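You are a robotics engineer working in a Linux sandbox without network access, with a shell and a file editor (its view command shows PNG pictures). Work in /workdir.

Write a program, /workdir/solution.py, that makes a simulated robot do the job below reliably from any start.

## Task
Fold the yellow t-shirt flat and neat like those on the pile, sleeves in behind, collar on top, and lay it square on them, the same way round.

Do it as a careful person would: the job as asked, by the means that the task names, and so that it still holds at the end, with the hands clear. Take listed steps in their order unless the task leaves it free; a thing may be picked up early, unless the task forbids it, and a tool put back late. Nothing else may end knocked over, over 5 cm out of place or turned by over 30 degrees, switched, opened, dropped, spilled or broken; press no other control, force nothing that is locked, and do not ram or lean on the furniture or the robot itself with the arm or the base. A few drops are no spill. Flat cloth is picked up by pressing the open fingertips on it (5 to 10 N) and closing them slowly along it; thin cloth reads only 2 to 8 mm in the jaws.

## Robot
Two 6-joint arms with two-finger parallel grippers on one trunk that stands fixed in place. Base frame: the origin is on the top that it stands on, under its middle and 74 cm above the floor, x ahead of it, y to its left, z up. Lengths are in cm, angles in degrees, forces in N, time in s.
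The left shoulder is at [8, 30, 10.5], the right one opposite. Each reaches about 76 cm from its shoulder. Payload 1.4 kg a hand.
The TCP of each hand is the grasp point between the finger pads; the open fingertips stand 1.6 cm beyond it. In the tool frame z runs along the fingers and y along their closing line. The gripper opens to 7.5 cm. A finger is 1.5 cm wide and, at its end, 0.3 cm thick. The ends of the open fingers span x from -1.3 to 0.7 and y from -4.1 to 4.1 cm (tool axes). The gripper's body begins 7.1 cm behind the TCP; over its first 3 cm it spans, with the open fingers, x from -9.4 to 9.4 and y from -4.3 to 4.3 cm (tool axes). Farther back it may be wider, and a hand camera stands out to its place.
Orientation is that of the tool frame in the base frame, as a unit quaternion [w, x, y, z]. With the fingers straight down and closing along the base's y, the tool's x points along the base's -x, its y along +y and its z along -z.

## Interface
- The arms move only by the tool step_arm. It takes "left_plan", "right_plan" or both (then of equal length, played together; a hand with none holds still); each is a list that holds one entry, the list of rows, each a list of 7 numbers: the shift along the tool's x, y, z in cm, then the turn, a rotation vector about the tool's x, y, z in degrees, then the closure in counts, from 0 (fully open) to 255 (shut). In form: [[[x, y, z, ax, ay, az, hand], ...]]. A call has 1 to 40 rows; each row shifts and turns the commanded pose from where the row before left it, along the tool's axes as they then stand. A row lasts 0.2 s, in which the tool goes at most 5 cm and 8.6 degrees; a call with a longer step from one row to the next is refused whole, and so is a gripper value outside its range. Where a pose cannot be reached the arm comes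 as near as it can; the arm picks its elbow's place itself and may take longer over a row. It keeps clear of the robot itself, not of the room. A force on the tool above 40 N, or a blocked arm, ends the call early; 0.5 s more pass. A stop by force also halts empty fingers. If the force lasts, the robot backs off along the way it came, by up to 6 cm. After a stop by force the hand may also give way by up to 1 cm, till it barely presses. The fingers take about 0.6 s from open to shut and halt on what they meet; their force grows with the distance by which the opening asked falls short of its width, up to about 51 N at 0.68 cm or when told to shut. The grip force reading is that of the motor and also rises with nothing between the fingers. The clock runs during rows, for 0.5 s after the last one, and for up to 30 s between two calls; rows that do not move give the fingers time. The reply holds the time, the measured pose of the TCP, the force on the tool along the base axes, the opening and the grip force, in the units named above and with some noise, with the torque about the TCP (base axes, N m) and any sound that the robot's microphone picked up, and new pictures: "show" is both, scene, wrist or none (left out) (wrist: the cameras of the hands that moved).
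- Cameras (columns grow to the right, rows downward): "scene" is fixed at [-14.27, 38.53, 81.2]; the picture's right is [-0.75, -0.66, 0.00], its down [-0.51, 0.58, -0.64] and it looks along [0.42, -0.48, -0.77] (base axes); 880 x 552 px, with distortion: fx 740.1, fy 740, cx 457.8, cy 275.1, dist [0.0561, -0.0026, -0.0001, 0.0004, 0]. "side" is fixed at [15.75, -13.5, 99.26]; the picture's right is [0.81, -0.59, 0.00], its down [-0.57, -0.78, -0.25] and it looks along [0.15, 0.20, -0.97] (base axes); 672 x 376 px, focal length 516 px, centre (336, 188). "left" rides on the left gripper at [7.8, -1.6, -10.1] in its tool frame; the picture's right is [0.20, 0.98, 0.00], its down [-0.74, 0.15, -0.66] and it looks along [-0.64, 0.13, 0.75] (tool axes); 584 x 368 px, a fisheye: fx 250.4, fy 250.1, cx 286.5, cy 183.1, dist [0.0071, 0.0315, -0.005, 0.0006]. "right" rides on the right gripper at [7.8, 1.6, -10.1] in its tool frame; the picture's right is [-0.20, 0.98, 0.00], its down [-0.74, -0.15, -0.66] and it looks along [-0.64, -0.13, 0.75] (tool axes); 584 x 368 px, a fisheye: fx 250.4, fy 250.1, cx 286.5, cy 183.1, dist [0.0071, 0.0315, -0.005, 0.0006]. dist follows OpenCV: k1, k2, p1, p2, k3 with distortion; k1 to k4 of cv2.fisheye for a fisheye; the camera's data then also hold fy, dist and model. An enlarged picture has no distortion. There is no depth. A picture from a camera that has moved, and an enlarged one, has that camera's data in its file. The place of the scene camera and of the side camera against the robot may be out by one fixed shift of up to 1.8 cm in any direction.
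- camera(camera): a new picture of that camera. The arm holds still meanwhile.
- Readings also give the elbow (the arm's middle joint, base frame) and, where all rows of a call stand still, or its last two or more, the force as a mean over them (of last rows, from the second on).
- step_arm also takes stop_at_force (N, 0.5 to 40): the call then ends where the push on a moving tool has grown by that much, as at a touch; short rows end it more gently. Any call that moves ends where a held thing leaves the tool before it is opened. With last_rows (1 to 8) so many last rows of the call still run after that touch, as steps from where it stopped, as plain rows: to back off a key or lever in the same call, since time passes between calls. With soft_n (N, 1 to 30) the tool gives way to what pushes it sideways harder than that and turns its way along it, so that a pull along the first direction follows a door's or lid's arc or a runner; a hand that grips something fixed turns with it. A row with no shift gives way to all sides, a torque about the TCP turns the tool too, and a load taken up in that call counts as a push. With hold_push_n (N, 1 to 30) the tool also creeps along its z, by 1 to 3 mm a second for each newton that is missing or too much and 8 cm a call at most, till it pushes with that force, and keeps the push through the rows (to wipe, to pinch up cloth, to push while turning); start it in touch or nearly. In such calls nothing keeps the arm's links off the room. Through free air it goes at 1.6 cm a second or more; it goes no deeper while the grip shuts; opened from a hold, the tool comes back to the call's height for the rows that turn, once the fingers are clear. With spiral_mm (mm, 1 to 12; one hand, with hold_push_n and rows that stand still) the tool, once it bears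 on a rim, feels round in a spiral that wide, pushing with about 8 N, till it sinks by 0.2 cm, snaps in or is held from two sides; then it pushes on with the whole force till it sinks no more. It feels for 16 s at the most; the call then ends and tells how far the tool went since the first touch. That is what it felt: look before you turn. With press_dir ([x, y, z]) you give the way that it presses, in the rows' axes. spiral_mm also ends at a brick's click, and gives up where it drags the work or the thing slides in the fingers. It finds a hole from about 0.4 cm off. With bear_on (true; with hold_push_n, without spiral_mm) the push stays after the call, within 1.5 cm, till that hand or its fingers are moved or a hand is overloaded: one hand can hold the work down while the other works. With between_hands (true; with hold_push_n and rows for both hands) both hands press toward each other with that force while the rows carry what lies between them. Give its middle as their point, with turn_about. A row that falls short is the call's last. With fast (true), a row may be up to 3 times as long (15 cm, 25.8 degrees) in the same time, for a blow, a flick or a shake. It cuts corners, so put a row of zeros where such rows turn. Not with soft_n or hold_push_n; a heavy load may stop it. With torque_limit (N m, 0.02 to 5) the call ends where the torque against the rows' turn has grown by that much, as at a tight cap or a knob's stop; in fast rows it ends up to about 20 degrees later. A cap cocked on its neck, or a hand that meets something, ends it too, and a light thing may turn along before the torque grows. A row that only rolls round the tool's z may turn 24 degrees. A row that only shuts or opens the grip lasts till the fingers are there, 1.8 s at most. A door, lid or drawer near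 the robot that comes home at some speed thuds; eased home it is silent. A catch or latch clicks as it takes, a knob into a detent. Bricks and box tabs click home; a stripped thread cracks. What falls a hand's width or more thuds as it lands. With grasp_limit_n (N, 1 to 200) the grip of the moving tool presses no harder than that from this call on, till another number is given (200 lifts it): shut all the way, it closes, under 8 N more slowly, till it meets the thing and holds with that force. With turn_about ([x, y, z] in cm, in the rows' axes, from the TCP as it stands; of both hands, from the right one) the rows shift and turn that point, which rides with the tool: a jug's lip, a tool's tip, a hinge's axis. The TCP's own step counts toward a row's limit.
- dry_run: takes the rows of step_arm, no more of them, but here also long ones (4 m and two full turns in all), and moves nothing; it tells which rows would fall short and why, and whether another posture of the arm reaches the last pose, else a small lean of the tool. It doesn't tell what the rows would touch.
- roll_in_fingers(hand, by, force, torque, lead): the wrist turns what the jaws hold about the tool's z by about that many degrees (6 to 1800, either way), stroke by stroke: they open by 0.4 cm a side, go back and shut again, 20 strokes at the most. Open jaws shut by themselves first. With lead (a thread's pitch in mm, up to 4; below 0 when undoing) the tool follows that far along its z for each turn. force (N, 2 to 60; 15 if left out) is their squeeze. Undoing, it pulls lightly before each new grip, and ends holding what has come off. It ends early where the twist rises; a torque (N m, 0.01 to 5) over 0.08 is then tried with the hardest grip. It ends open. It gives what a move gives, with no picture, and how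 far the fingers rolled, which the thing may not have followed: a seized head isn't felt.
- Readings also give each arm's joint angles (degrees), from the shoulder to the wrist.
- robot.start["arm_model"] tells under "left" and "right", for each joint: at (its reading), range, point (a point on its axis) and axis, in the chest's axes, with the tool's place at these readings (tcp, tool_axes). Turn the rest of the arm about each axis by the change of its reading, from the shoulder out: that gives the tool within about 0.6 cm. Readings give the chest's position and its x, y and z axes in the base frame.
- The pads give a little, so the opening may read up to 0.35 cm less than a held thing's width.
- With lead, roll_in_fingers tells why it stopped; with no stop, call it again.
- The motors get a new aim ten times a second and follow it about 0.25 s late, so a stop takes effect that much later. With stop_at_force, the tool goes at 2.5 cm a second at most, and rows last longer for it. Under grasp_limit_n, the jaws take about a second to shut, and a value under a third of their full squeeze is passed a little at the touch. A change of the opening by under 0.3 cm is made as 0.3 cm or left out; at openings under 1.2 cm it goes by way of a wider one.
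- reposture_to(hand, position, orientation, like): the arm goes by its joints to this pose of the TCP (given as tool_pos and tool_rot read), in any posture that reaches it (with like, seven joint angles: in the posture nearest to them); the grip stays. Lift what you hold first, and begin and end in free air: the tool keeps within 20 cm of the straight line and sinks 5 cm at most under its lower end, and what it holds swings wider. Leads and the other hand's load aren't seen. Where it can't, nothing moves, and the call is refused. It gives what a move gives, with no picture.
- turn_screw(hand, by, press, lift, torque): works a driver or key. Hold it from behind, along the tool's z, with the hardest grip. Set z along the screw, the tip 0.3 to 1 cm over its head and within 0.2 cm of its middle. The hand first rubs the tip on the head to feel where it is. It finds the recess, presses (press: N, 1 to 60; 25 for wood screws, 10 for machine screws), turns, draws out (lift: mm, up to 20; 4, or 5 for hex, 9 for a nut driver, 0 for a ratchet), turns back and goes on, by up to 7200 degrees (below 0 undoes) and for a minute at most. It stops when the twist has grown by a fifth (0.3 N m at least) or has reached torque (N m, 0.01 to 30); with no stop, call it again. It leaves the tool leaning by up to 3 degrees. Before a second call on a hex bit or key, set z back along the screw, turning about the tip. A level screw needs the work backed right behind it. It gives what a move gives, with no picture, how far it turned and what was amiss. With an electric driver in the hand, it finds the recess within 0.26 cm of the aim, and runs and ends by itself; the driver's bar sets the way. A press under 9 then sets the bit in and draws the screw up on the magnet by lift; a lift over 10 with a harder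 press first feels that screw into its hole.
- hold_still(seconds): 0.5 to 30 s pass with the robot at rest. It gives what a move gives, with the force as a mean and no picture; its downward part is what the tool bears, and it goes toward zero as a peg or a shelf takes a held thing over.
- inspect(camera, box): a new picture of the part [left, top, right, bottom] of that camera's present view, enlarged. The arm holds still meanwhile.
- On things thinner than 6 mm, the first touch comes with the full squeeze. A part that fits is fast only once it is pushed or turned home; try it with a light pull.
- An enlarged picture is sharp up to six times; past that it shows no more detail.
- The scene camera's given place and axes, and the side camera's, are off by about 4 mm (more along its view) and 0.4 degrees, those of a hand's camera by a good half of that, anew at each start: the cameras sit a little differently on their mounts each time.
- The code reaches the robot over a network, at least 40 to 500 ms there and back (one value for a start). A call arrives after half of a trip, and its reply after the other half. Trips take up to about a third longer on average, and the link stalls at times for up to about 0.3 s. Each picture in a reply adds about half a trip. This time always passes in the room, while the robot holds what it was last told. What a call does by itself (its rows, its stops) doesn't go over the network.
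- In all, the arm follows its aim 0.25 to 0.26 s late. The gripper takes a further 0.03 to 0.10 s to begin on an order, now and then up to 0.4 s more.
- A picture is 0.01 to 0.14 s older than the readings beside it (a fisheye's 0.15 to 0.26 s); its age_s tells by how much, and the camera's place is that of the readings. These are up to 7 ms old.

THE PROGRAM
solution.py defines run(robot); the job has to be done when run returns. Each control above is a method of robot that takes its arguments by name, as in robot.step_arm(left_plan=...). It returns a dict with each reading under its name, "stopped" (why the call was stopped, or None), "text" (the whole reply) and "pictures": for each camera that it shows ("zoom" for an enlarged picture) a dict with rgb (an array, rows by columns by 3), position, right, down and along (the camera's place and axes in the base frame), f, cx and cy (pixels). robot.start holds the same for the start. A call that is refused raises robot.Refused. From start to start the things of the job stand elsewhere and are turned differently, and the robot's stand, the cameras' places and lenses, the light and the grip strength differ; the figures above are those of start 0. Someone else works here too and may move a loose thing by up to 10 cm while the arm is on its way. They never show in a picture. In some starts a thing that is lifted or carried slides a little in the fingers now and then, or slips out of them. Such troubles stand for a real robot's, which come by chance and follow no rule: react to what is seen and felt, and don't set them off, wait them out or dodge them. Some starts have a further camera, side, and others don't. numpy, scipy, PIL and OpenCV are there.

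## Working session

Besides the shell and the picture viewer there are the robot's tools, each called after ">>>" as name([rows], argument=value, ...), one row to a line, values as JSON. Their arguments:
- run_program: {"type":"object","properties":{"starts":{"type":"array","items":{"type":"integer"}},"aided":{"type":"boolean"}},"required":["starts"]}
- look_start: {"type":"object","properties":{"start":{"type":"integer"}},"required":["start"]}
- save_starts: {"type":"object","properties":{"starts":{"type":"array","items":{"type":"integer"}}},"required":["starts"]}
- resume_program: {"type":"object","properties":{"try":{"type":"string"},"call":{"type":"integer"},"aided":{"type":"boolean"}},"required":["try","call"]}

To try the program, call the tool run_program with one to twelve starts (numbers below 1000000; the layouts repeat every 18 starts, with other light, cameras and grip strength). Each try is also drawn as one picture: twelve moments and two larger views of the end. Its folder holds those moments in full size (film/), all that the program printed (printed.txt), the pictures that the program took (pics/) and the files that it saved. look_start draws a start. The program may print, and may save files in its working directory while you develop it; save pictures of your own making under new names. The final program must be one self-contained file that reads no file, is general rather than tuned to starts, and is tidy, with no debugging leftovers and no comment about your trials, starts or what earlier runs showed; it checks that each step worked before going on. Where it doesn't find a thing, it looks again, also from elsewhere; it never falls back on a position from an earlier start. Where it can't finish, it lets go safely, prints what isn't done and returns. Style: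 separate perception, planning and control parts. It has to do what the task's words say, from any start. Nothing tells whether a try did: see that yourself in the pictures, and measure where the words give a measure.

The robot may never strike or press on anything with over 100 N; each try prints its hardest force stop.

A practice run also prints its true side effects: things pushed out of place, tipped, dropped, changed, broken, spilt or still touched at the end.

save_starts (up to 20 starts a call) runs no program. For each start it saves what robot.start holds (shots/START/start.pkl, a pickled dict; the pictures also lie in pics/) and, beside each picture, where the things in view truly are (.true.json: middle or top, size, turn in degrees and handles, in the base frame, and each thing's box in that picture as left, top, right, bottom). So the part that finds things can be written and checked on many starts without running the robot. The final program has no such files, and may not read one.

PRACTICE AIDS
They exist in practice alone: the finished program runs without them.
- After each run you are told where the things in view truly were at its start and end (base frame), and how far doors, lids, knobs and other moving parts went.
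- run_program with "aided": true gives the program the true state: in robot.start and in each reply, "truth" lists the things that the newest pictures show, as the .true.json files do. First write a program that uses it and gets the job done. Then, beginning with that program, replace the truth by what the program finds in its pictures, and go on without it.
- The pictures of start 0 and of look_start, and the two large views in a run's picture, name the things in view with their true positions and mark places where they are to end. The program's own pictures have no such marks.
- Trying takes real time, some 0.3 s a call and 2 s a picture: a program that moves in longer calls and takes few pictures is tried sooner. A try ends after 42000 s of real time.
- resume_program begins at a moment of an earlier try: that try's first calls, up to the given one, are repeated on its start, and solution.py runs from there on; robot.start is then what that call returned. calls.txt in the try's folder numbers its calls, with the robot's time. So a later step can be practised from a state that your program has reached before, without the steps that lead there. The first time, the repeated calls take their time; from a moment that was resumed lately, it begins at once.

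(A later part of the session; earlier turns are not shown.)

>>> run_program(starts=[241,259,277,295,313,331,189,207,225,98,89,96], aided=true)

```text
start 241: the program ran to its end; ended at 324 s after 152 calls; force stops 0; side effects: child tee is still touched; picture: runs/046_start241/film.png
truly, at the start (base frame, cm): yellow t-shirt middle [19.2, 14.5, 3.6], its own corners (two of the hem, then the upper outer ends) [[19.7, 15.4, 2.4], [19.1, 16.0, 0.1], [17.9, 9.9, 0.1], [15.8, 24.2, 0.1]], the middle of its top edge [12.2, 15.0, 0.5], 18% lying open; folded teal t-shirt middle [14.0, 50.5, 3.1], turned 65.0 degrees; folded red t-shirt middle [14.6, 50.7, 1.0], turned 63.0 degrees
truly, at the end (base frame, cm): yellow t-shirt middle [16.1, 49.2, 5.7], its own corners (two of the hem, then the upper outer ends) [[5.6, 44.2, 4.3], [7.2, 55.5, 4.9], [12.6, 46.0, 5.5], [11.8, 52.2, 5.5]], the middle of its top edge [6.4, 48.6, 4.3], 26% lying open; folded teal t-shirt middle [14.0, 50.6, 3.1], turned 65.0 degrees; folded red t-shirt middle [14.6, 50.7, 1.0], turned 63.0 degrees
Not done: cap.

start 259: the program ran to its end; ended at 252 s after 148 calls; force stops 0; side effects: child tee is still touched; picture: runs/046_start259/film.png
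truly, at the start (base frame, cm): yellow t-shirt middle [19.2, 14.5, 3.6], its own corners (two of the hem, then the upper outer ends) [[19.7, 15.4, 2.4], [19.1, 16.0, 0.1], [17.9, 9.9, 0.1], [15.8, 24.2, 0.1]], the middle of its top edge [12.2, 15.0, 0.5], 18% lying open; folded teal t-shirt middle [14.0, 50.5, 3.1], turned 65.0 degrees; folded red t-shirt middle [14.6, 50.7, 1.0], turned 63.0 degrees
truly, at the end (base frame, cm): yellow t-shirt middle [16.0, 47.9, 5.6], its own corners (two of the hem, then the upper outer ends) [[9.4, 42.2, 3.1], [7.5, 54.7, 4.7], [13.1, 46.1, 4.7], [12.8, 52.6, 6.1]], the middle of its top edge [5.4, 46.2, 4.3], 26% lying open; folded teal t-shirt middle [13.9, 50.6, 3.1], turned 65.0 degrees; folded red t-shirt middle [14.6, 50.7, 1.0], turned 63.0 degrees
Not done: cap.

start 277: the program ran to its end; ended at 275 s after 154 calls; force stops 0; side effects: child tee is still touched; picture: runs/046_start277/film.png
truly, at the start (base frame, cm): yellow t-shirt middle [19.2, 14.5, 3.6], its own corners (two of the hem, then the upper outer ends) [[19.7, 15.4, 2.4], [19.1, 16.0, 0.1], [17.9, 9.9, 0.1], [15.8, 24.2, 0.1]], the middle of its top edge [12.2, 15.0, 0.5], 18% lying open; folded teal t-shirt middle [14.0, 50.5, 3.1], turned 65.0 degrees; folded red t-shirt middle [14.6, 50.7, 1.0], turned 63.0 degrees
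truly, at the end (base frame, cm): yellow t-shirt middle [16.5, 48.5, 5.6], its own corners (two of the hem, then the upper outer ends) [[7.9, 43.7, 5.7], [8.0, 55.2, 4.8], [12.3, 47.3, 5.7], [13.0, 50.3, 6.5]], the middle of its top edge [7.8, 46.0, 4.9], 28% lying open; folded teal t-shirt middle [14.0, 50.5, 3.1], turned 65.0 degrees; folded red t-shirt middle [14.6, 50.7, 1.0], turned 63.0 degrees
Not done: cap.

start 295: the program ran to its end; ended at 278 s after 142 calls; force stops 0; side effects: none; picture: runs/046_start295/film.png
truly, at the start (base frame, cm): yellow t-shirt middle [19.2, 14.5, 3.6], its own corners (two of the hem, then the upper outer ends) [[19.7, 15.4, 2.4], [19.1, 16.0, 0.1], [17.9, 9.9, 0.1], [15.8, 24.2, 0.1]], the middle of its top edge [12.2, 15.0, 0.5], 18% lying open; folded teal t-shirt middle [14.0, 50.5, 3.1], turned 65.0 degrees; folded red t-shirt middle [14.6, 50.7, 1.0], turned 63.0 degrees
truly, at the end (base frame, cm): yellow t-shirt middle [25.3, -2.9, 0.6], its own corners (two of the hem, then the upper outer ends) [[36.5, 17.4, 0.2], [16.5, 20.6, 0.5], [28.4, -11.6, 1.4], [43.1, -14.1, 0.2]], the middle of its top edge [18.1, -22.3, 0.2], 73% lying open; folded teal t-shirt middle [14.0, 50.5, 3.1], turned 65.0 degrees; folded red t-shirt middle [14.6, 50.7, 1.0], turned 63.0 degrees
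Not done: cap.

start 313: the program ran to its end; ended at 300 s after 152 calls; force stops 0; side effects: child tee is still touched; picture: runs/046_start313/film.png
truly, at the start (base frame, cm): yellow t-shirt middle [19.2, 14.5, 3.6], its own corners (two of the hem, then the upper outer ends) [[19.7, 15.4, 2.4], [19.1, 16.0, 0.1], [17.9, 9.9, 0.1], [15.8, 24.2, 0.1]], the middle of its top edge [12.2, 15.0, 0.5], 18% lying open; folded teal t-shirt middle [14.0, 50.5, 3.1], turned 65.0 degrees; folded red t-shirt middle [14.6, 50.7, 1.0], turned 63.0 degrees
truly, at the end (base frame, cm): yellow t-shirt middle [15.8, 49.5, 5.5], its own corners (two of the hem, then the upper outer ends) [[6.3, 41.7, 2.6], [6.4, 55.4, 4.7], [12.8, 46.3, 4.7], [13.3, 52.3, 5.4]], the middle of its top edge [5.6, 49.7, 4.4], 27% lying open; folded teal t-shirt middle [14.0, 50.5, 3.1], turned 65.0 degrees; folded red t-shirt middle [14.6, 50.7, 1.0], turned 63.0 degrees
Not done: cap.

start 331: the program ran to its end; ended at 313 s after 157 calls; force stops 0; side effects: none; picture: runs/046_start331/film.png
truly, at the start (base frame, cm): yellow t-shirt middle [19.2, 14.5, 3.6], its own corners (two of the hem, then the upper outer ends) [[19.7, 15.4, 2.4], [19.1, 16.0, 0.1], [17.9, 9.9, 0.1], [15.8, 24.2, 0.1]], the middle of its top edge [12.2, 15.0, 0.5], 18% lying open; folded teal t-shirt middle [14.0, 50.5, 3.1], turned 65.0 degrees; folded red t-shirt middle [14.6, 50.7, 1.0], turned 63.0 degrees
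truly, at the end (base frame, cm): yellow t-shirt middle [16.4, 51.4, 5.3], its own corners (two of the hem, then the upper outer ends) [[4.5, 45.5, 4.7], [7.5, 57.8, 4.8], [11.6, 47.9, 4.8], [13.5, 53.9, 5.5]], the middle of its top edge [6.8, 54.8, 4.8], 27% lying open; folded teal t-shirt middle [13.8, 51.2, 3.1], turned 62.0 degrees; folded red t-shirt middle [14.6, 50.7, 1.0], turned 62.0 degrees; sun cap middle [-13.0, 64.0, 4.7], turned 160.0 degrees

start 189: the program ran to its end; ended at 308 s after 152 calls; force stops 0; side effects: none; picture: runs/046_start189/film.png
truly, at the start (base frame, cm): yellow t-shirt middle [20.6, -13.6, 3.6], its own corners (two of the hem, then the upper outer ends) [[19.7, -14.2, 2.4], [20.0, -15.0, 0.1], [23.8, -10.1, 0.1], [19.3, -23.8, 0.1]], the middle of its top edge [26.7, -17.2, 0.5], 18% lying open; sun cap middle [43.0, -64.0, 4.7], turned -20.0 degrees; folded teal t-shirt middle [7.5, -55.1, 3.1], turned -85.0 degrees; folded red t-shirt middle [7.7, -55.7, 1.0], turned -88.0 degrees
truly, at the end (base frame, cm): yellow t-shirt middle [6.9, -55.1, 5.6], its own corners (two of the hem, then the upper outer ends) [[13.2, -45.0, 4.2], [15.2, -57.7, 4.8], [10.0, -50.4, 6.5], [9.6, -57.9, 5.5]], the middle of its top edge [16.1, -52.7, 4.3], 25% lying open; sun cap middle [43.0, -64.0, 4.7], turned -20.0 degrees; folded teal t-shirt middle [7.5, -55.1, 3.1], turned -85.0 degrees; folded red t-shirt middle [7.7, -55.7, 1.0], turned -88.0 degrees
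Not done: cap.

start 207: the program ran to its end; ended at 289 s after 150 calls; force stops 0; side effects: none; picture: runs/046_start207/film.png
truly, at the start (base frame, cm): yellow t-shirt middle [20.6, -13.6, 3.6], its own corners (two of the hem, then the upper outer ends) [[19.7, -14.2, 2.4], [20.0, -15.0, 0.1], [23.8, -10.1, 0.1], [19.3, -23.8, 0.1]], the middle of its top edge [26.7, -17.2, 0.5], 18% lying open; sun cap middle [43.0, -64.0, 4.7], turned -20.0 degrees; folded teal t-shirt middle [7.5, -55.1, 3.1], turned -85.0 degrees; folded red t-shirt middle [7.7, -55.7, 1.0], turned -88.0 degrees
truly, at the end (base frame, cm): yellow t-shirt middle [6.6, -56.0, 5.4], its own corners (two of the hem, then the upper outer ends) [[14.8, -45.2, 4.6], [15.5, -59.9, 5.0], [8.2, -51.6, 5.1], [9.4, -59.8, 5.7]], the middle of its top edge [17.9, -54.1, 4.3], 29% lying open; folded teal t-shirt middle [7.5, -55.4, 3.1], turned -85.0 degrees; folded red t-shirt middle [7.7, -55.7, 1.0], turned -88.0 degrees

start 225: the program ran to its end; ended at 424 s after 188 calls; force stops 0; side effects: none; picture: runs/046_start225/film.png
truly, at the start (base frame, cm): yellow t-shirt middle [20.6, -13.6, 3.6], its own corners (two of the hem, then the upper outer ends) [[19.7, -14.2, 2.4], [20.0, -15.0, 0.1], [23.8, -10.1, 0.1], [19.3, -23.8, 0.1]], the middle of its top edge [26.7, -17.2, 0.5], 18% lying open; sun cap middle [43.0, -64.0, 4.7], turned -20.0 degrees; folded teal t-shirt middle [7.5, -55.1, 3.1], turned -85.0 degrees; folded red t-shirt middle [7.7, -55.7, 1.0], turned -88.0 degrees
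truly, at the end (base frame, cm): yellow t-shirt middle [8.9, -54.0, 6.1], its own corners (two of the hem, then the upper outer ends) [[17.2, -47.8, 3.8], [16.6, -61.2, 4.9], [11.9, -53.0, 7.4], [9.0, -55.2, 5.1]], the middle of its top edge [16.9, -50.2, 4.3], 23% lying open; sun cap middle [43.0, -64.0, 4.7], turned -20.0 degrees; folded teal t-shirt middle [7.4, -56.8, 3.1], turned -85.0 degrees; folded red t-shirt middle [7.7, -55.7, 1.0], turned -88.0 degrees
Not done: cap.

start 98: the program ran to its end; ended at 269 s after 119 calls; force stops 0; side effects: none; picture: runs/046_start98/film.png
truly, at the start (base frame, cm): yellow t-shirt middle [21.7, 1.7, 3.6], its own corners (two of the hem, then the upper outer ends) [[22.6, 2.3, 2.4], [22.3, 3.1, 0.1], [18.5, -1.9, 0.1], [22.9, 11.9, 0.1]], the middle of its top edge [15.6, 5.2, 0.5], 18% lying open; folded teal t-shirt middle [29.6, 50.5, 3.1], turned 111.0 degrees; folded red t-shirt middle [29.4, 51.2, 1.0], turned 108.0 degrees
truly, at the end (base frame, cm): yellow t-shirt middle [28.0, -3.4, 0.6], its own corners (two of the hem, then the upper outer ends) [[39.6, 16.7, 0.2], [22.2, 19.5, 0.6], [28.9, -13.9, 0.9], [46.3, -11.8, 0.3]], the middle of its top edge [22.5, -22.2, 0.2], 77% lying open; folded teal t-shirt middle [29.6, 50.5, 3.1], turned 111.0 degrees; sun cap middle [-8.0, 59.0, 4.7], turned 160.0 degrees
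Not done: cap.

start 89: the program ran to its end; ended at 295 s after 163 calls; force stops 0; side effects: none; picture: runs/046_start89/film.png
truly, at the start (base frame, cm): yellow t-shirt middle [16.6, 7.1, 3.6], its own corners (two of the hem, then the upper outer ends) [[17.3, 7.8, 2.4], [16.8, 8.6, 0.1], [14.1, 3.0, 0.1], [15.8, 17.3, 0.1]], the middle of its top edge [9.9, 9.4, 0.5], 18% lying open; folded teal t-shirt middle [24.7, 54.4, 3.1], turned 112.0 degrees; folded red t-shirt middle [24.5, 55.1, 1.0], turned 109.0 degrees
truly, at the end (base frame, cm): yellow t-shirt middle [25.4, 57.0, 5.2], its own corners (two of the hem, then the upper outer ends) [[18.5, 48.2, 5.2], [14.0, 59.6, 5.0], [24.8, 53.4, 5.5], [20.9, 59.1, 4.8]], the middle of its top edge [16.3, 50.3, 4.5], 28% lying open; folded teal t-shirt middle [24.7, 54.4, 3.1], turned 112.0 degrees; folded red t-shirt middle [24.5, 55.1, 1.0], turned 109.0 degrees
Not done: cap.

start 96: the program ran to its end; ended at 259 s after 146 calls; force stops 0; side effects: none; picture: runs/046_start96/film.png
truly, at the start (base frame, cm): yellow t-shirt middle [27.6, 12.0, 3.6], its own corners (two of the hem, then the upper outer ends) [[28.2, 12.8, 2.4], [27.6, 13.4, 0.1], [25.6, 7.6, 0.1], [25.6, 22.0, 0.1]], the middle of its top edge [20.6, 13.4, 0.5], 18% lying open; folded teal t-shirt middle [22.9, 51.5, 3.1], turned 111.0 degrees; folded red t-shirt middle [22.7, 52.2, 1.0], turned 109.0 degrees
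truly, at the end (base frame, cm): yellow t-shirt middle [24.5, 50.6, 5.2], its own corners (two of the hem, then the upper outer ends) [[15.7, 42.0, 4.3], [13.7, 51.7, 5.1], [22.6, 46.5, 4.7], [21.6, 53.1, 5.4]], the middle of its top edge [14.0, 46.9, 4.6], 29% lying open; folded teal t-shirt middle [22.9, 51.5, 3.1], turned 111.0 degrees; folded red t-shirt middle [22.7, 52.2, 1.0], turned 109.0 degrees
Not done: cap.
```

```bash
cd /workdir && python tmp/res.py 046 2>&1 | tail -100
```

```text
   NOTE turnover (1, 45, 0, (16.5))
   shut [ 29.2 -23.1   2.1] 0.78 [ 21.1 -11.7   1.8] [ 22.8 -21.3   1.3] [ 28.7 -13.9   1. ] [ 28.5 -21.9   1.4] [ 19.  -18.    0.3]
   stands [ 28.4 -12.3  10.3] 0.75 [ 20.6 -11.4   2. ] [ 21.6 -13.1   8.2] [ 28.1 -13.    1.2] [ 27.2 -12.9   8.9] [ 18.6 -15.9   3.5]
   stands [ 20.4 -11.9  12. ] 0.75 [ 14.8 -10.5   1.6] [ 13.9 -12.4   9.5] [ 21.1 -13.3   2.8] [ 19.3 -12.5  10.3] [ 14.1 -15.1   3.5]
   stands [ 12.  -11.1  11.8] 0.75 [ 12.1 -10.1   2.1] [  7.2 -13.9   9.6] [ 15.4 -10.4   4.6] [ 10.9 -11.8  10.1] [ 13.9 -14.7   3.3]
   PILE [-0.1  0. ] 0.0
   stands [  9.7 -11.8  11.8] 0.75 [11.6 -9.2  2.1] [  4.2 -13.4   8.8] [ 13.5 -10.5   5.7] [  8.5 -12.4  10. ] [ 13.4 -13.4   4.9]
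   stands [ 9.6 -7.7 11.4] 0.75 [11.7 -9.3  2.1] [ 3.9 -9.6  8.5] [13.7 -9.6  5.1] [ 8.8 -8.8  9.6] [ 13.3 -13.2   5. ]
   down [9.9 3.3 6.3] 0.78 [10.8 -9.5  3.1] [3.7 0.9 5. ] [12.5 -4.3  4.9] [9.3 1.5 5.6] [ 5.5 -7.6  4.3]
   NOTE slide 0.0
   TRUE edges [ 3.2 -1.6  2.5 -0.2] centre [ 3.  -1.6] neck [ 5.6 -7.6] hem [10.9 -9.5] [3.9 1. ] top 9.5
   NOTE edges [ 1.  -3.4  2.1  0.7] creases 33.9375 flaw 3.09
## runs/046_start277 Not done: cap.
   slab [ 36.  -23.5] 111.1 packet 21.4x19.4 tp-1.6 sk-1.3 ov0.3 f0.93 c-0.8
   NOTE turnover (1, 45, 0, (16.5))
   shut [ 29.1 -23.7   2.2] 0.81 [ 20.8 -14.7   1.2] [ 22.7 -22.    0.7] [ 28.6 -15.9   1.6] [ 27.5 -22.    1. ] [ 19.6 -19.9   0.2]
   stands [ 28.4 -12.5  10.4] 0.78 [ 20.3 -13.8   1.5] [ 21.5 -13.    8. ] [ 28.1 -13.1   2.2] [ 26.4 -13.3   7.6] [ 19.1 -13.5   4.7]
   stands [ 20.5 -12.   10.5] 0.78 [ 14.8 -13.1   1. ] [ 13.8 -12.1   8.6] [ 20.3 -12.9   2.5] [ 19.3 -13.1   6.9] [ 13.4 -12.9   2.9]
   stands [ 12.1 -11.1  10.3] 0.78 [ 12.8 -12.7   1.2] [  6.7 -13.2   8.6] [ 14.5 -12.2   4.2] [ 13.  -12.2   7.3] [ 12.8 -13.5   3.2]
   stands [  9.2 -11.4  10.5] 0.78 [ 12.2 -12.2   1.1] [  4.1 -13.4   7.2] [ 12.3 -11.4   5. ] [ 10.8 -12.4   7.5] [ 12.8 -12.7   3.1]
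   stands [ 9.6 -7.4 11.4] 0.78 [ 12.1 -12.1   1.1] [ 3.7 -8.9  8.1] [ 12.1 -10.5   5.1] [ 10.9 -10.4   8.1] [ 12.4 -12.6   3.3]
   down [10.   4.2  6.3] 0.78 [ 9.  -9.   5.8] [4.1 1.4 4.8] [11.2 -3.5  5.8] [10.6 -0.8  6.6] [ 8.7 -7.3  4.9]
   NOTE slide 0.0
   TRUE edges [ 2.8 -1.9  2.9  0.7] centre [ 3.1 -0.9] neck [ 8.1 -7. ] hem [ 8.9 -8.9] [4.  1.7] top 9.0
   NOTE edges [ 1.5 -3.4  2.8  1.6] creases 17.8125 flaw 1.62
   TRUE edges [ 2.8 -1.9  2.9  0.6] centre [ 3.1 -0.8] neck [ 8.  -6.9] hem [ 8.8 -8.8] [4.  1.7] top 9.0
   NOTE edges [ 1.5 -3.4  2.9  1.9] creases 11.5 flaw 1.37
   TRUE edges [ 2.9 -1.8  2.9  0.9] centre [ 3.1 -0.8] neck [ 7.7 -6.7] hem [ 8.8 -8.7] [4.  1.7] top 9.0
   NOTE edges [ 1.5 -3.3  2.8  2. ] creases 9.125 flaw 1.41
## runs/046_start295 Not done: cap.
## runs/046_start313 Not done: cap.
   slab [ 35.3 -23.7] 106.1 packet 20.9x19.3 tp-0.5 sk-0.6 ov0.4 f0.95 c-0.6
   NOTE turnover (1, 45, 0, (16.5))
   shut [ 29.5 -23.6   2.2] 0.84 [ 19.7 -13.8   1. ] [ 21.2 -23.5   0.8] [ 27.9 -14.6   1.2] [ 28.7 -22.4   1. ] [ 19.7 -20.4   0.2]
   stands [ 28.6 -12.7  10.1] 0.82 [ 19.  -13.4   1. ] [ 20.3 -14.6   8.3] [ 27.3 -13.    1.3] [ 27.5 -13.5   8.3] [ 19.  -15.9   5. ]
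   stands [ 20.7 -12.2  12. ] 0.82 [ 13.1 -11.7   1.5] [ 12.6 -13.6   9.7] [ 20.5 -11.6   2.6] [ 19.5 -13.    9.9] [ 15.5 -15.9   5.6]
   stands [ 12.1 -11.1  11.6] 0.82 [ 12.3 -11.7   2.7] [  7.7 -15.    8.7] [15.  -8.5  4.9] [ 10.9 -11.5   9.7] [ 14.2 -15.8   6.2]
   stands [ 10.  -11.8  12.1] 0.82 [ 11.9 -11.5   2.8] [  5.3 -15.4   8.3] [12.  -7.8  6. ] [  8.9 -12.5  10. ] [ 12.9 -15.    7.2]
   stands [ 9.6 -7.9 11.3] 0.82 [ 11.9 -11.5   2.8] [  4.3 -11.8   8.2] [12.  -7.3  5. ] [ 8.8 -9.1  9.2] [ 12.1 -14.4   7.4]
   down [10.2  3.5  6.3] 0.82 [  8.1 -10.6   3.4] [2.3 0.3 5.2] [12.  -4.5  4.7] [9.6 1.  5.4] [ 4.5 -5.1  4.3]
   NOTE slide 0.03477282813528293
   TRUE edges [ 1.2 -2.3  1.   0.7] centre [ 2.  -0.3] neck [ 4.2 -4.4] hem [  8.2 -11.2] [2.5 1.2] top 8.9
   NOTE edges [ 0.8 -3.   1.7  1.3] creases 33.5625 flaw 3.05
   TRUE edges [ 1.2 -2.2  1.2  1.2] centre [ 2.1 -0.1] neck [ 4.2 -4.3] hem [  8.2 -11.2] [2.5 1.2] top 8.2
   NOTE edges [ 0.7 -3.   1.9  1.7] creases 12.8125 flaw 1.41
## runs/046_start331 
   slab [ 35.7 -23.3] 111.6 packet 21.4x19.2 tp-0.6 sk-1.6 ov0.5 f0.94 c-0.8
   NOTE turnover (1, 45, 0, (16.5))
   shut [ 29.3 -23.3   2.1] 0.79 [ 19.3 -14.5   1.4] [ 21.9 -22.9   1.4] [ 27.6 -14.2   1. ] [ 28.2 -21.8   0.5] [ 19.8 -20.    0.2]
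   stands [ 28.3 -12.3  10.3] 0.79 [ 19.  -14.6   1.3] [ 20.6 -14.    8.9] [ 27.4 -13.4   1. ] [ 27.  -13.5   7.3] [ 19.3 -14.4   4.4]
   stands [ 20.6 -12.   10.4] 0.79 [ 12.4 -12.4   0.9] [ 13.1 -12.6   9.4] [ 20.4 -13.    1.3] [ 19.4 -13.1   7.6] [ 13.6 -13.8   4.4]
   stands [ 12.  -11.2  10.3] 0.79 [ 12.2 -12.    0.7] [  7.  -14.    8.7] [15.  -9.6  4.1] [ 11.2 -11.9   8. ] [ 13.1 -13.    4.6]
   PILE [-0.5  0.5] -3.0
   stands [  9.5 -11.8  10.9] 0.79 [ 11.9 -11.7   1.2] [  4.  -14.4   7.7] [13.  -9.1  4.6] [  9.3 -12.4   7.9] [ 11.3 -12.    5.6]
   stands [ 9.5 -7.6 11.1] 0.79 [ 11.9 -11.7   1.2] [  3.3 -10.3   8.5] [13.1 -8.7  4.5] [ 9.1 -9.4  8.2] [ 10.7 -11.7   5.5]
   down [9.9 3.8 6.2] 0.79 [ 5.8 -9.7  3.9] [2.6 1.7 5.5] [11.7 -5.2  4.9] [9.8 0.7 5.2] [ 5.  -5.3  5. ]
   NOTE slide 1.0959480249640996
   TRUE edges [ 1.6 -0.9  1.5  1.4] centre [ 2.3 -0. ] neck [ 5.2 -4.6] hem [ 6.2 -9.7] [2.8 2.2] top 9.0
   NOTE edges [ 0.6 -3.1  1.3  1.4] creases 31.5625 flaw 2.87
   TRUE edges [ 1.6 -0.8  1.5  1.9] centre [2.3 0.1] neck [ 4.8 -4.2] hem [ 6.2 -9.7] [2.8 2.2] top 7.8
   NOTE edges [ 0.5 -3.   1.2  1.7] creases 18.0625 flaw 1.64
   TRUE edges [ 1.6 -0.8  1.5  1.9] centre [2.3 0.2] neck [ 4.8 -4. ] hem [ 6.1 -9.7] [2.8 2.3] top 7.7
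   NOTE edges [ 0.5 -3.   1.2  1.6] creases 14.625 flaw 1.5
   TRUE edges [ 1.5 -1.3  1.9  3.1] centre [2.2 1.4] neck [ 3.6 -0.1] hem [ 5.9 -9.4] [2.8 2.9] top 7.8
   NOTE edges [ 0.3 -1.8  1.6  2. ] creases 7.0 flaw 0.88
## runs/046_start89 Not done: cap.
   slab [34.6 22.7] -111.7 packet 21.4x20.1 tp0.2 sk0.3 ov0.2 f0.95 c1.0
   NOTE turnover (1, 45, 20, (0.0))
   shut [ 10.  -22.9   2.1] 0.91 [  1.4 -13.3   1. ] [  1.7 -24.2   1.9] [  8.6 -15.8   0.5] [  7.5 -21.8   2.1] [ -0.3 -17.4   0.3]
   stands [ 10.  -13.3   8.6] 0.86 [  1.3 -13.1   0.9] [  2.1 -16.6   7.9] [  8.6 -15.3   1.2] [  7.3 -14.    7.6] [ -0.4 -16.5   1.9]
   stands [10.3 -8.9 11.1] 0.83 [  1.4 -12.9   2.5] [  2.3 -12.4  10.8] [  8.9 -12.8   4.1] [  7.8 -10.5  10.1] [ -0.2 -13.    5. ]
   stands [10.3 -4.7 11.1] 0.81 [  1.9 -11.6   4.3] [ 2.6 -7.1 11.2] [  9.4 -10.1   5.4] [ 8.3 -6.6 10.7] [ 0.8 -9.4  5.2]
   down [10.7  6.7  6.7] 0.78 [ 3.5 -3.5  5.2] [4.1 5.6 6.2] [11.2 -1.1  5.5] [9.7 4.8 6.6] [ 2.2 -1.   4.7]
   NOTE slide 0.0
   TRUE edges [ 3.4  0.3 -0.4  1.9] centre [1.5 2. ] neck [ 2.1 -1.1] hem [ 3.4 -3.4] [3.6 8.5] top 9.0
   NOTE edges [0.5 0.1 0.1 3.2] creases 17.8125 flaw 1.62
   TRUE edges [ 3.4  0.7 -0.4  2.3] centre [1.6 2.1] neck [ 2.1 -0.9] hem [ 3.4 -3.4] [3.5 8.6] top 8.0
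   NOTE edges [0.5 0.1 0.2 3.3] creases 11.4375 flaw 1.3
   TRUE edges [ 3.4  0.7 -0.4  2.3] centre [1.6 2.1] neck [ 2.1 -0.9] hem [ 3.4 -3.4] [3.5 8.6] top 7.9
   NOTE edges [0.4 0.1 0.2 3.2] creases 11.6875 flaw 1.29
   TRUE edges [ 3.4  0.8 -0.4  2.4] centre [1.6 2.1] neck [ 2.1 -0.8] hem [ 3.4 -3.4] [3.5 8.7] top 7.6
   NOTE edges [0.5 0.3 0.2 3.4] creases 11.8125 flaw 1.35
   TRUE edges [ 3.4  1.  -0.4  2.5] centre [1.6 2.1] neck [ 2.1 -0.7] hem [ 3.4 -3.4] [3.5 8.8] top 7.5
   NOTE edges [0.6 0.3 0.3 3.5] creases 10.25 flaw 1.39
## runs/046_start96 Not done: cap.
   slab [ 35.4 -21.9] 110.7 packet 20.9x19.2 tp-0.0 sk-1.1 ov0.4 f0.95 c0.0
   NOTE turnover (1, 45, 20, (0.0))
   shut [ 11.7 -25.1   2.3] 0.82 [  2.6 -16.4   2.2] [  4.2 -24.8   1. ] [ 10.6 -17.5   1.1] [ 11.9 -24.5   1.2] [  2.4 -21.7   0.2]
   stands [ 11.7 -16.7   9.5] 0.8 [  2.6 -16.    2.4] [  4.2 -17.    8.1] [ 10.6 -16.8   1.5] [ 11.8 -16.6   8.3] [  2.6 -15.9   4.7]
   stands [ 11.1 -12.3  10.5] 0.8 [  2.1 -14.7   2.5] [  3.6 -12.5   9.3] [ 10.3 -14.4   2.6] [ 11.4 -12.5   9.2] [  2.3 -13.    5.4]
   stands [11.1 -7.9 11.1] 0.8 [  1.8 -11.6   2.6] [ 3.3 -7.2  9.5] [ 10.  -11.6   3.8] [11.1 -8.1  9.7] [ 2.2 -8.9  5.7]
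   down [10.7  2.8  6.9] 0.8 [ 1.3 -6.3  4.3] [2.9 3.1 5.1] [ 9.3 -4.5  4.7] [10.7  2.   5.2] [ 1.6 -1.2  4.5]
   NOTE slide 0.0
   TRUE edges [ 2.6 -2.2 -0.9 -0.4] centre [ 1.2 -1.4] neck [ 1.5 -1.1] hem [ 1.3 -6.3] [3.  3.4] top 8.3
   NOTE edges [-0.5 -3.4  0.3  0.1] creases 12.8125 flaw 1.35
   TRUE edges [ 2.6 -2.2 -0.8 -0.4] centre [ 1.2 -1.4] neck [ 1.5 -1.1] hem [ 1.3 -6.3] [2.9 3.5] top 8.1
   NOTE edges [-0.5 -3.1  0.3  0.4] creases 8.75 flaw 1.25
   TRUE edges [ 2.6 -2.2 -0.8 -0.4] centre [ 1.2 -1.4] neck [ 1.5 -1.1] hem [ 1.3 -6.3] [2.9 3.5] top 8.1
   NOTE edges [-0.5 -3.1  0.2  0.3] creases 5.8125 flaw 1.25
## runs/046_start98 Not done: cap.
```

```bash
cd /workdir && python tmp/res.py 046 2>&1 | head -72; cat tmp/res.py
```

```text
## runs/046_start189 Not done: cap.
   slab [ 35.5 -23.1] 108.4 packet 22.5x19.2 tp0.0 sk-0.4 ov0.4 f0.96 c0.2
   NOTE turnover (-1, 45, 10, (-18.0))
   shut [ -5.9 -24.7   2.2] 0.83 [-14.8 -16.7   2. ] [-13.9 -24.    1.3] [ -8.7 -15.7   1. ] [ -8.3 -24.2   1.4] [-17.2 -21.4   0.2]
   stands [ -6.  -14.   10.4] 0.79 [-14.6 -15.7   2.4] [-13.9 -14.1   8.9] [ -8.4 -14.8   1.2] [ -8.4 -14.7   9.3] [-17.  -14.8   5. ]
   stands [  2.6 -13.1  10.5] 0.79 [ -7.3 -17.6   4.1] [ -5.6 -12.8   9.1] [ -1.3 -17.3   2.6] [ -0.1 -13.4   9.3] [ -8.5 -14.    5.1]
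   stands [ 12.  -13.   10.6] 0.79 [  0.8 -13.5   2.4] [  3.9 -12.    9.3] [  6.1 -17.1   5.4] [  9.3 -13.3   9.3] [  1.2 -12.1   5. ]
   stands [ 13.7 -12.   10.3] 0.79 [ 3.7 -9.7  1.5] [  5.7 -11.2   8.5] [  7.7 -14.    4.9] [ 11.  -12.5   8.9] [  4.1 -10.4   3.9]
   stands [13.5 -7.8 11.3] 0.79 [ 4.5 -9.3  0.9] [ 5.2 -7.9  9.4] [  8.3 -12.8   5.6] [10.6 -8.3  9.9] [ 3.5 -9.5  4.4]
   down [12.5  3.5  6.5] 0.79 [ 4.9 -9.6  4.2] [4.  2.  5.4] [ 8.2 -3.8  7.2] [9.5 2.7 5.3] [ 2.8 -3.5  4.3]
   NOTE slide 0.024084467802083176
   TRUE edges [ 0.6 -1.4 -1.3  0.5] centre [ 0.2 -0.6] neck [ 2.8 -2.7] hem [ 5.  -9.6] [4.1 3. ] top 10.5
   NOTE edges [-0.8 -2.2  1.3  0.5] creases 35.625 flaw 3.24
   TRUE edges [ 0.8 -1.1 -0.1  0.6] centre [ 0.5 -0.4] neck [ 2.8 -2.5] hem [ 5.  -9.6] [4.1 3.1] top 9.0
   NOTE edges [-0.8 -1.8  0.7  0.6] creases 22.375 flaw 2.03
   TRUE edges [ 0.8 -1.1 -0.1  0.6] centre [ 0.5 -0.3] neck [ 2.8 -2.4] hem [ 5.  -9.6] [4.1 3.2] top 9.0
   NOTE edges [-0.7 -1.8  0.7  0.7] creases 20.0625 flaw 1.82
   TRUE edges [ 0.8 -1.1 -0.1  0.6] centre [ 0.5 -0.3] neck [ 2.8 -2.4] hem [ 5.  -9.6] [4.1 3.2] top 9.0
   NOTE edges [-0.6 -1.8  0.7  0.8] creases 18.9375 flaw 1.72
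   TRUE edges [ 1.2 -0.5 -0.1  0.8] centre [ 0.6 -0.1] neck [ 2.7 -1.6] hem [ 4.9 -9.6] [4.  3.3] top 8.5
   NOTE edges [-0.8 -1.6  0.4  0.8] creases 15.8125 flaw 1.44
## runs/046_start207 
   slab [ 36.2 -22.7] 114.9 packet 22.4x19.0 tp1.4 sk-0.1 ov0.3 f0.95 c-0.4
   NOTE turnover (-1, 45, 0, (-19.5))
   shut [ -7.5 -24.9   2.2] 0.96 [-16.  -16.    1.5] [-14.9 -25.3   2.4] [ -9.  -17.4   1.4] [ -8.7 -25.4   2.7] [-18.4 -22.7   0.2]
   stands [ -7.4 -14.2  10.4] 0.96 [-15.9 -14.1   1.5] [-14.8 -14.1  10.7] [ -8.7 -14.7   2.5] [ -8.6 -14.7  11. ] [-18.2 -14.2   6.3]
   stands [  1.1 -13.5  11.7] 0.96 [ -8.4 -17.2   0.5] [ -6.5 -13.1  10.9] [  0.1 -15.9   4.3] [ -0.5 -13.7  12. ] [ -9.2 -13.4   5.9]
   stands [ 10.6 -13.7  11.7] 0.96 [ -0.6 -14.8   0.4] [  3.1 -13.3  10.9] [  7.6 -15.    5.5] [  9.  -14.1  11.9] [  0.5 -13.    5.7]
   stands [ 13.4 -12.9  11.5] 0.96 [  3.7 -10.4   0.5] [  5.4 -12.7  11.6] [ 11.7 -12.3   3.6] [ 11.6 -13.4  11.8] [  2.7 -12.8   6.3]
   stands [13.1 -8.1 11.4] 0.96 [  3.7 -10.4   0.5] [ 5.2 -7.7 11.5] [ 11.5 -10.7   3.9] [11.3 -8.1 11.7] [ 2.1 -8.7  6.6]
   PILE [0.  0.3] 0.0
   down [11.9  3.5  6.6] 0.94 [ 3.3 -9.3  4.5] [3.9 4.  6.5] [10.4 -3.4  5.3] [10.1  3.5  6.8] [ 0.9 -0.9  4.3]
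   NOTE slide 0.46026004934534515
   TRUE edges [ 0.7 -0.7 -1.6  0.1] centre [0.8 0.3] neck [ 1.  -0.6] hem [ 3.3 -9.5] [3.9 5.1] top 9.2
   NOTE edges [-1.8 -1.5 -0.3  0.9] creases 32.6875 flaw 2.97
   TRUE edges [ 0.5 -1.4 -1.2  0.4] centre [0.9 0.5] neck [ 1.  -0.4] hem [ 3.3 -9.5] [3.9 5.2] top 9.1
   NOTE edges [-2.  -1.5 -0.3  1. ] creases 7.0 flaw 0.8
## runs/046_start225 Not done: cap.
   slab [35.1 21.9] -110.1 packet 21.6x20.1 tp-0.6 sk0.9 ov0.4 f0.95 c0.6
   NOTE turnover (-1, 45, 0, (-18.0))
   shut [ -6.3 -26.2   2.2] 0.66 [-14.9 -15.    1.9] [-14.2 -27.    2.1] [ -9.3 -18.3   0.5] [ -5.5 -22.7   1.4] [-16.9 -21.    0.2]
   stands [ -6.3 -14.4  10.5] 0.63 [-15.  -14.1   1.9] [-14.2 -15.3  10.8] [ -9.4 -17.8   2.2] [ -5.1 -15.    5.8] [-16.7 -18.2   3.1]
   stands [  1.7 -13.6  10.5] 0.63 [ -9.5 -18.2   2.2] [ -6.3 -13.8   8.6] [ -2.  -18.1   3.9] [  1.2 -14.8   5.9] [ -9.  -16.1   3.8]
   stands [ 10.5 -12.6  10.6] 0.63 [ -1.3 -20.7   3.3] [  2.2 -12.3   8.4] [  5.9 -17.7   6. ] [  8.8 -14.1   6.9] [ -0.6 -15.3   3.7]
   stands [ 13.4 -12.2  10.6] 0.63 [  0.6 -18.5   2.2] [  4.6 -11.8  10.5] [  7.8 -16.8   6.5] [ 11.2 -13.7   7. ] [  1.8 -14.    3.6]
   stands [12.7 -8.3 11.4] 0.63 [ -0.6 -14.3   1.9] [ 4.3 -8.  11.6] [  7.1 -13.4   7.1] [ 10.5 -10.7   7.5] [ 2.1 -9.1  2.9]
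   PILE [0.2 1.7] 0.0
   down [11.5  3.6  6.7] 0.62 [ 0.5 -8.   3.7] [2.8 3.4 7. ] [ 6.9 -3.   7.7] [ 9.8 -1.5  5.4] [ 1.8 -6.1  4.1]
   NOTE slide 1.7645930179351832
   TRUE edges [-1.1 -2.9 -5.  -1.8] centre [-1.7 -2.7] neck [ 1.4 -5.7] hem [ 0.9 -8.1] [2.7 5.2] top 11.4
   NOTE edges [-2.3 -3.9 -2.8 -0.6] creases 17.5625 flaw 1.6
## runs/046_start241 Not done: cap.
   slab [ 34.6 -21.9] 110.6 packet 21.3x19.2 tp-1.1 sk-1.6 ov0.7 f0.95 c-0.4
   NOTE turnover (1, 45, 0, (16.5))
   shut [ 29.1 -23.7   2.3] 0.8 [ 20.4 -14.9   2.1] [ 22.4 -21.7   1.5] [ 28.4 -14.5   1.4] [ 27.5 -21.7   1.4] [ 19.6 -19.5   0.2]
   stands [ 28.3 -12.3  10.5] 0.76 [ 19.2 -14.2   1.9] [ 21.1 -12.9   8.3] [ 27.5 -13.1   1.5] [ 26.3 -12.8   8.3] [ 18.8 -15.1   4.2]
   stands [ 20.  -11.5  10.9] 0.76 [ 13.5 -14.3   1.2] [ 13.3 -12.5   8.3] [ 21.5 -12.2   2.1] [ 18.2 -11.7   8.3] [ 14.2 -16.1   3.4]
   stands [ 11.1 -12.3  10.9] 0.76 [ 12.9 -13.7   1.8] [  6.  -14.3   7.1] [ 15.5 -10.8   4.5] [  9.8 -12.5   7.8] [ 14.9 -16.3   4.8]
   stands [  9.6 -12.2  10.4] 0.76 [ 13.  -13.8   2.1] [  3.7 -13.9   6.9] [ 13.2 -10.2   4.7] [  8.  -12.4   7.3] [ 14.1 -16.    6.2]
   stands [ 9.5 -7.7 11.4] 0.76 [ 13.1 -13.7   2.4] [ 3.3 -9.8  8.2] [13.2 -9.6  4.7] [ 8.2 -8.8  8.3] [ 12.8 -14.8   6.8]
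   PILE [-0.   0.1] 0.0
   down [10.   3.5  6.5] 0.74 [  7.4 -10.6   5.2] [3.3 0.9 5.5] [12.2 -4.6  5.7] [8.8 0.7 5.4] [ 6.  -6.4  4.5]
   NOTE slide 0.0
   TRUE edges [ 2.6 -2.4  0.9 -1.8] centre [ 2.2 -1.3] neck [ 5.8 -6.4] hem [  7.2 -10.6] [3.3 1.4] top 12.1
   NOTE edges [ 1.3 -2.9  1.4 -0.3] creases 24.3125 flaw 2.21
   TRUE edges [ 2.7 -1.3  1.   0.8] centre [ 2.5 -0.6] neck [ 5.4 -5.2] hem [ 6.6 -9.5] [3.3 1.5] top 9.0
   NOTE edges [ 1.4 -2.8  1.8  1.3] creases 13.4375 flaw 1.64
   TRUE edges [ 2.5 -1.2  1.   0.9] centre [ 2.5 -0.4] neck [ 5.4 -5. ] hem [ 6.5 -9.4] [3.2 1.6] top 8.9
   NOTE edges [ 1.5 -2.8  1.9  1.4] creases 7.625 flaw 1.5
## runs/046_start259 Not done: cap.
   slab [ 34.5 -25.5] 99.6 packet 22.2x18.9 tp0.0 sk-0.9 ov0.4 f0.95 c0.0
   NOTE turnover (1, 45, 0, (16.5))
exec(open('tmp/laid.py').read())
import ast
ims=[]
for d in sorted(glob.glob(f'runs/{sys.argv[1]}_*')):
    L=open(d+'/log.txt').read().split('\n'); print('##',d,open(d+'/printed.txt').read().strip() if os.path.exists(d+'/printed.txt') else '')
    first=None; on=False
    for i,l in enumerate(L):
        m=re.match(r'\s+truth pile (\[.*\]) (\S+)',l)
        if m:
            pile=Slab(np.zeros(2),0).moved(np.array(eval(m[1])[:2]),float(m[2])-90)
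            if first: print('   PILE',first.local(pile.middle())-FOLDED.middle,wrapped(pile.angle-first.angle))
            first=first or pile
        if re.search(r'slab.* packet',l) or l.startswith(('NOTE turnover','NOTE slide','NOTE edges')) or on and l.startswith('TROUBLE'): print('  ',l.strip()[:130].replace('np.float64',''))
        m=re.match(r'== h \d+ (stands|down|shut) tip \[(.*)\] (\S+)',l)
        if m:
            on=True; t=[x for x in L[:i] if x.startswith('      truth [')][-1]; P=np.array(eval(t[12:t.index(' neck')])+[eval(t[t.index('neck')+5:t.index(' open')])])
            tip=np.array(m[2].split(),float); print('  ',m[1],np.r_[first.local(tip),tip[2]],m[3],*np.c_[first.local(P),P[:,2]])
        if 'ON PILE' in l and ' laid ' in L[i-1]:
            T=ast.literal_eval(l[l.index('{'):]); own=np.array(ast.literal_eval(l[11:l.index('{')]))
            print('   TRUE edges',pile.edge_errors(np.array(T['corners'])),'centre',pile.local(np.array(T['centre']))-FOLDED.middle,'neck',own[4],'hem',own[0],own[1],'top',T['top_z'])
for n,p,pile,tr in laid_items((f'runs/{sys.argv[1]}_*',)):
    o=find_shirt(p,pile.outside(GRID)<16,folded=True); s=fit_slab(o,pile.angle)
    c=find_creases(p,o,s); way=-(1 if pile.local([32,0])[1]>0 else -1)
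    held=c&(way*pile.local(GRID)[...,1]>-1)
    im=p.rgb[...,::-1].copy(); im[c&~grown(c,-0.25)]=(255,0,255)
    im=upright(im,pile); label(im,n); label(im,f'h{area_of(held):.1f} o{area_of(c&~held):.1f} fl{laid_flaw(p,o,c,s,pile):.2f} z{re.search("top_z.: ([0-9.]+)",tr)[1] if "top_z" in tr else ""}',232); label(im,f'{s.length:.1f}x{s.width:.1f} t{s.taper:.1f} s{s.skew:.1f} o{s.overhang:.1f} f{s.fill*100:.0f}',250); label(im,f'c{s.collar:.1f} a{wrapped(s.angle-pile.angle):.0f} {pile.edge_errors(o.rim)}'.replace('  ',' '),26)
    ims.append(im)
sheet(ims,8)
```

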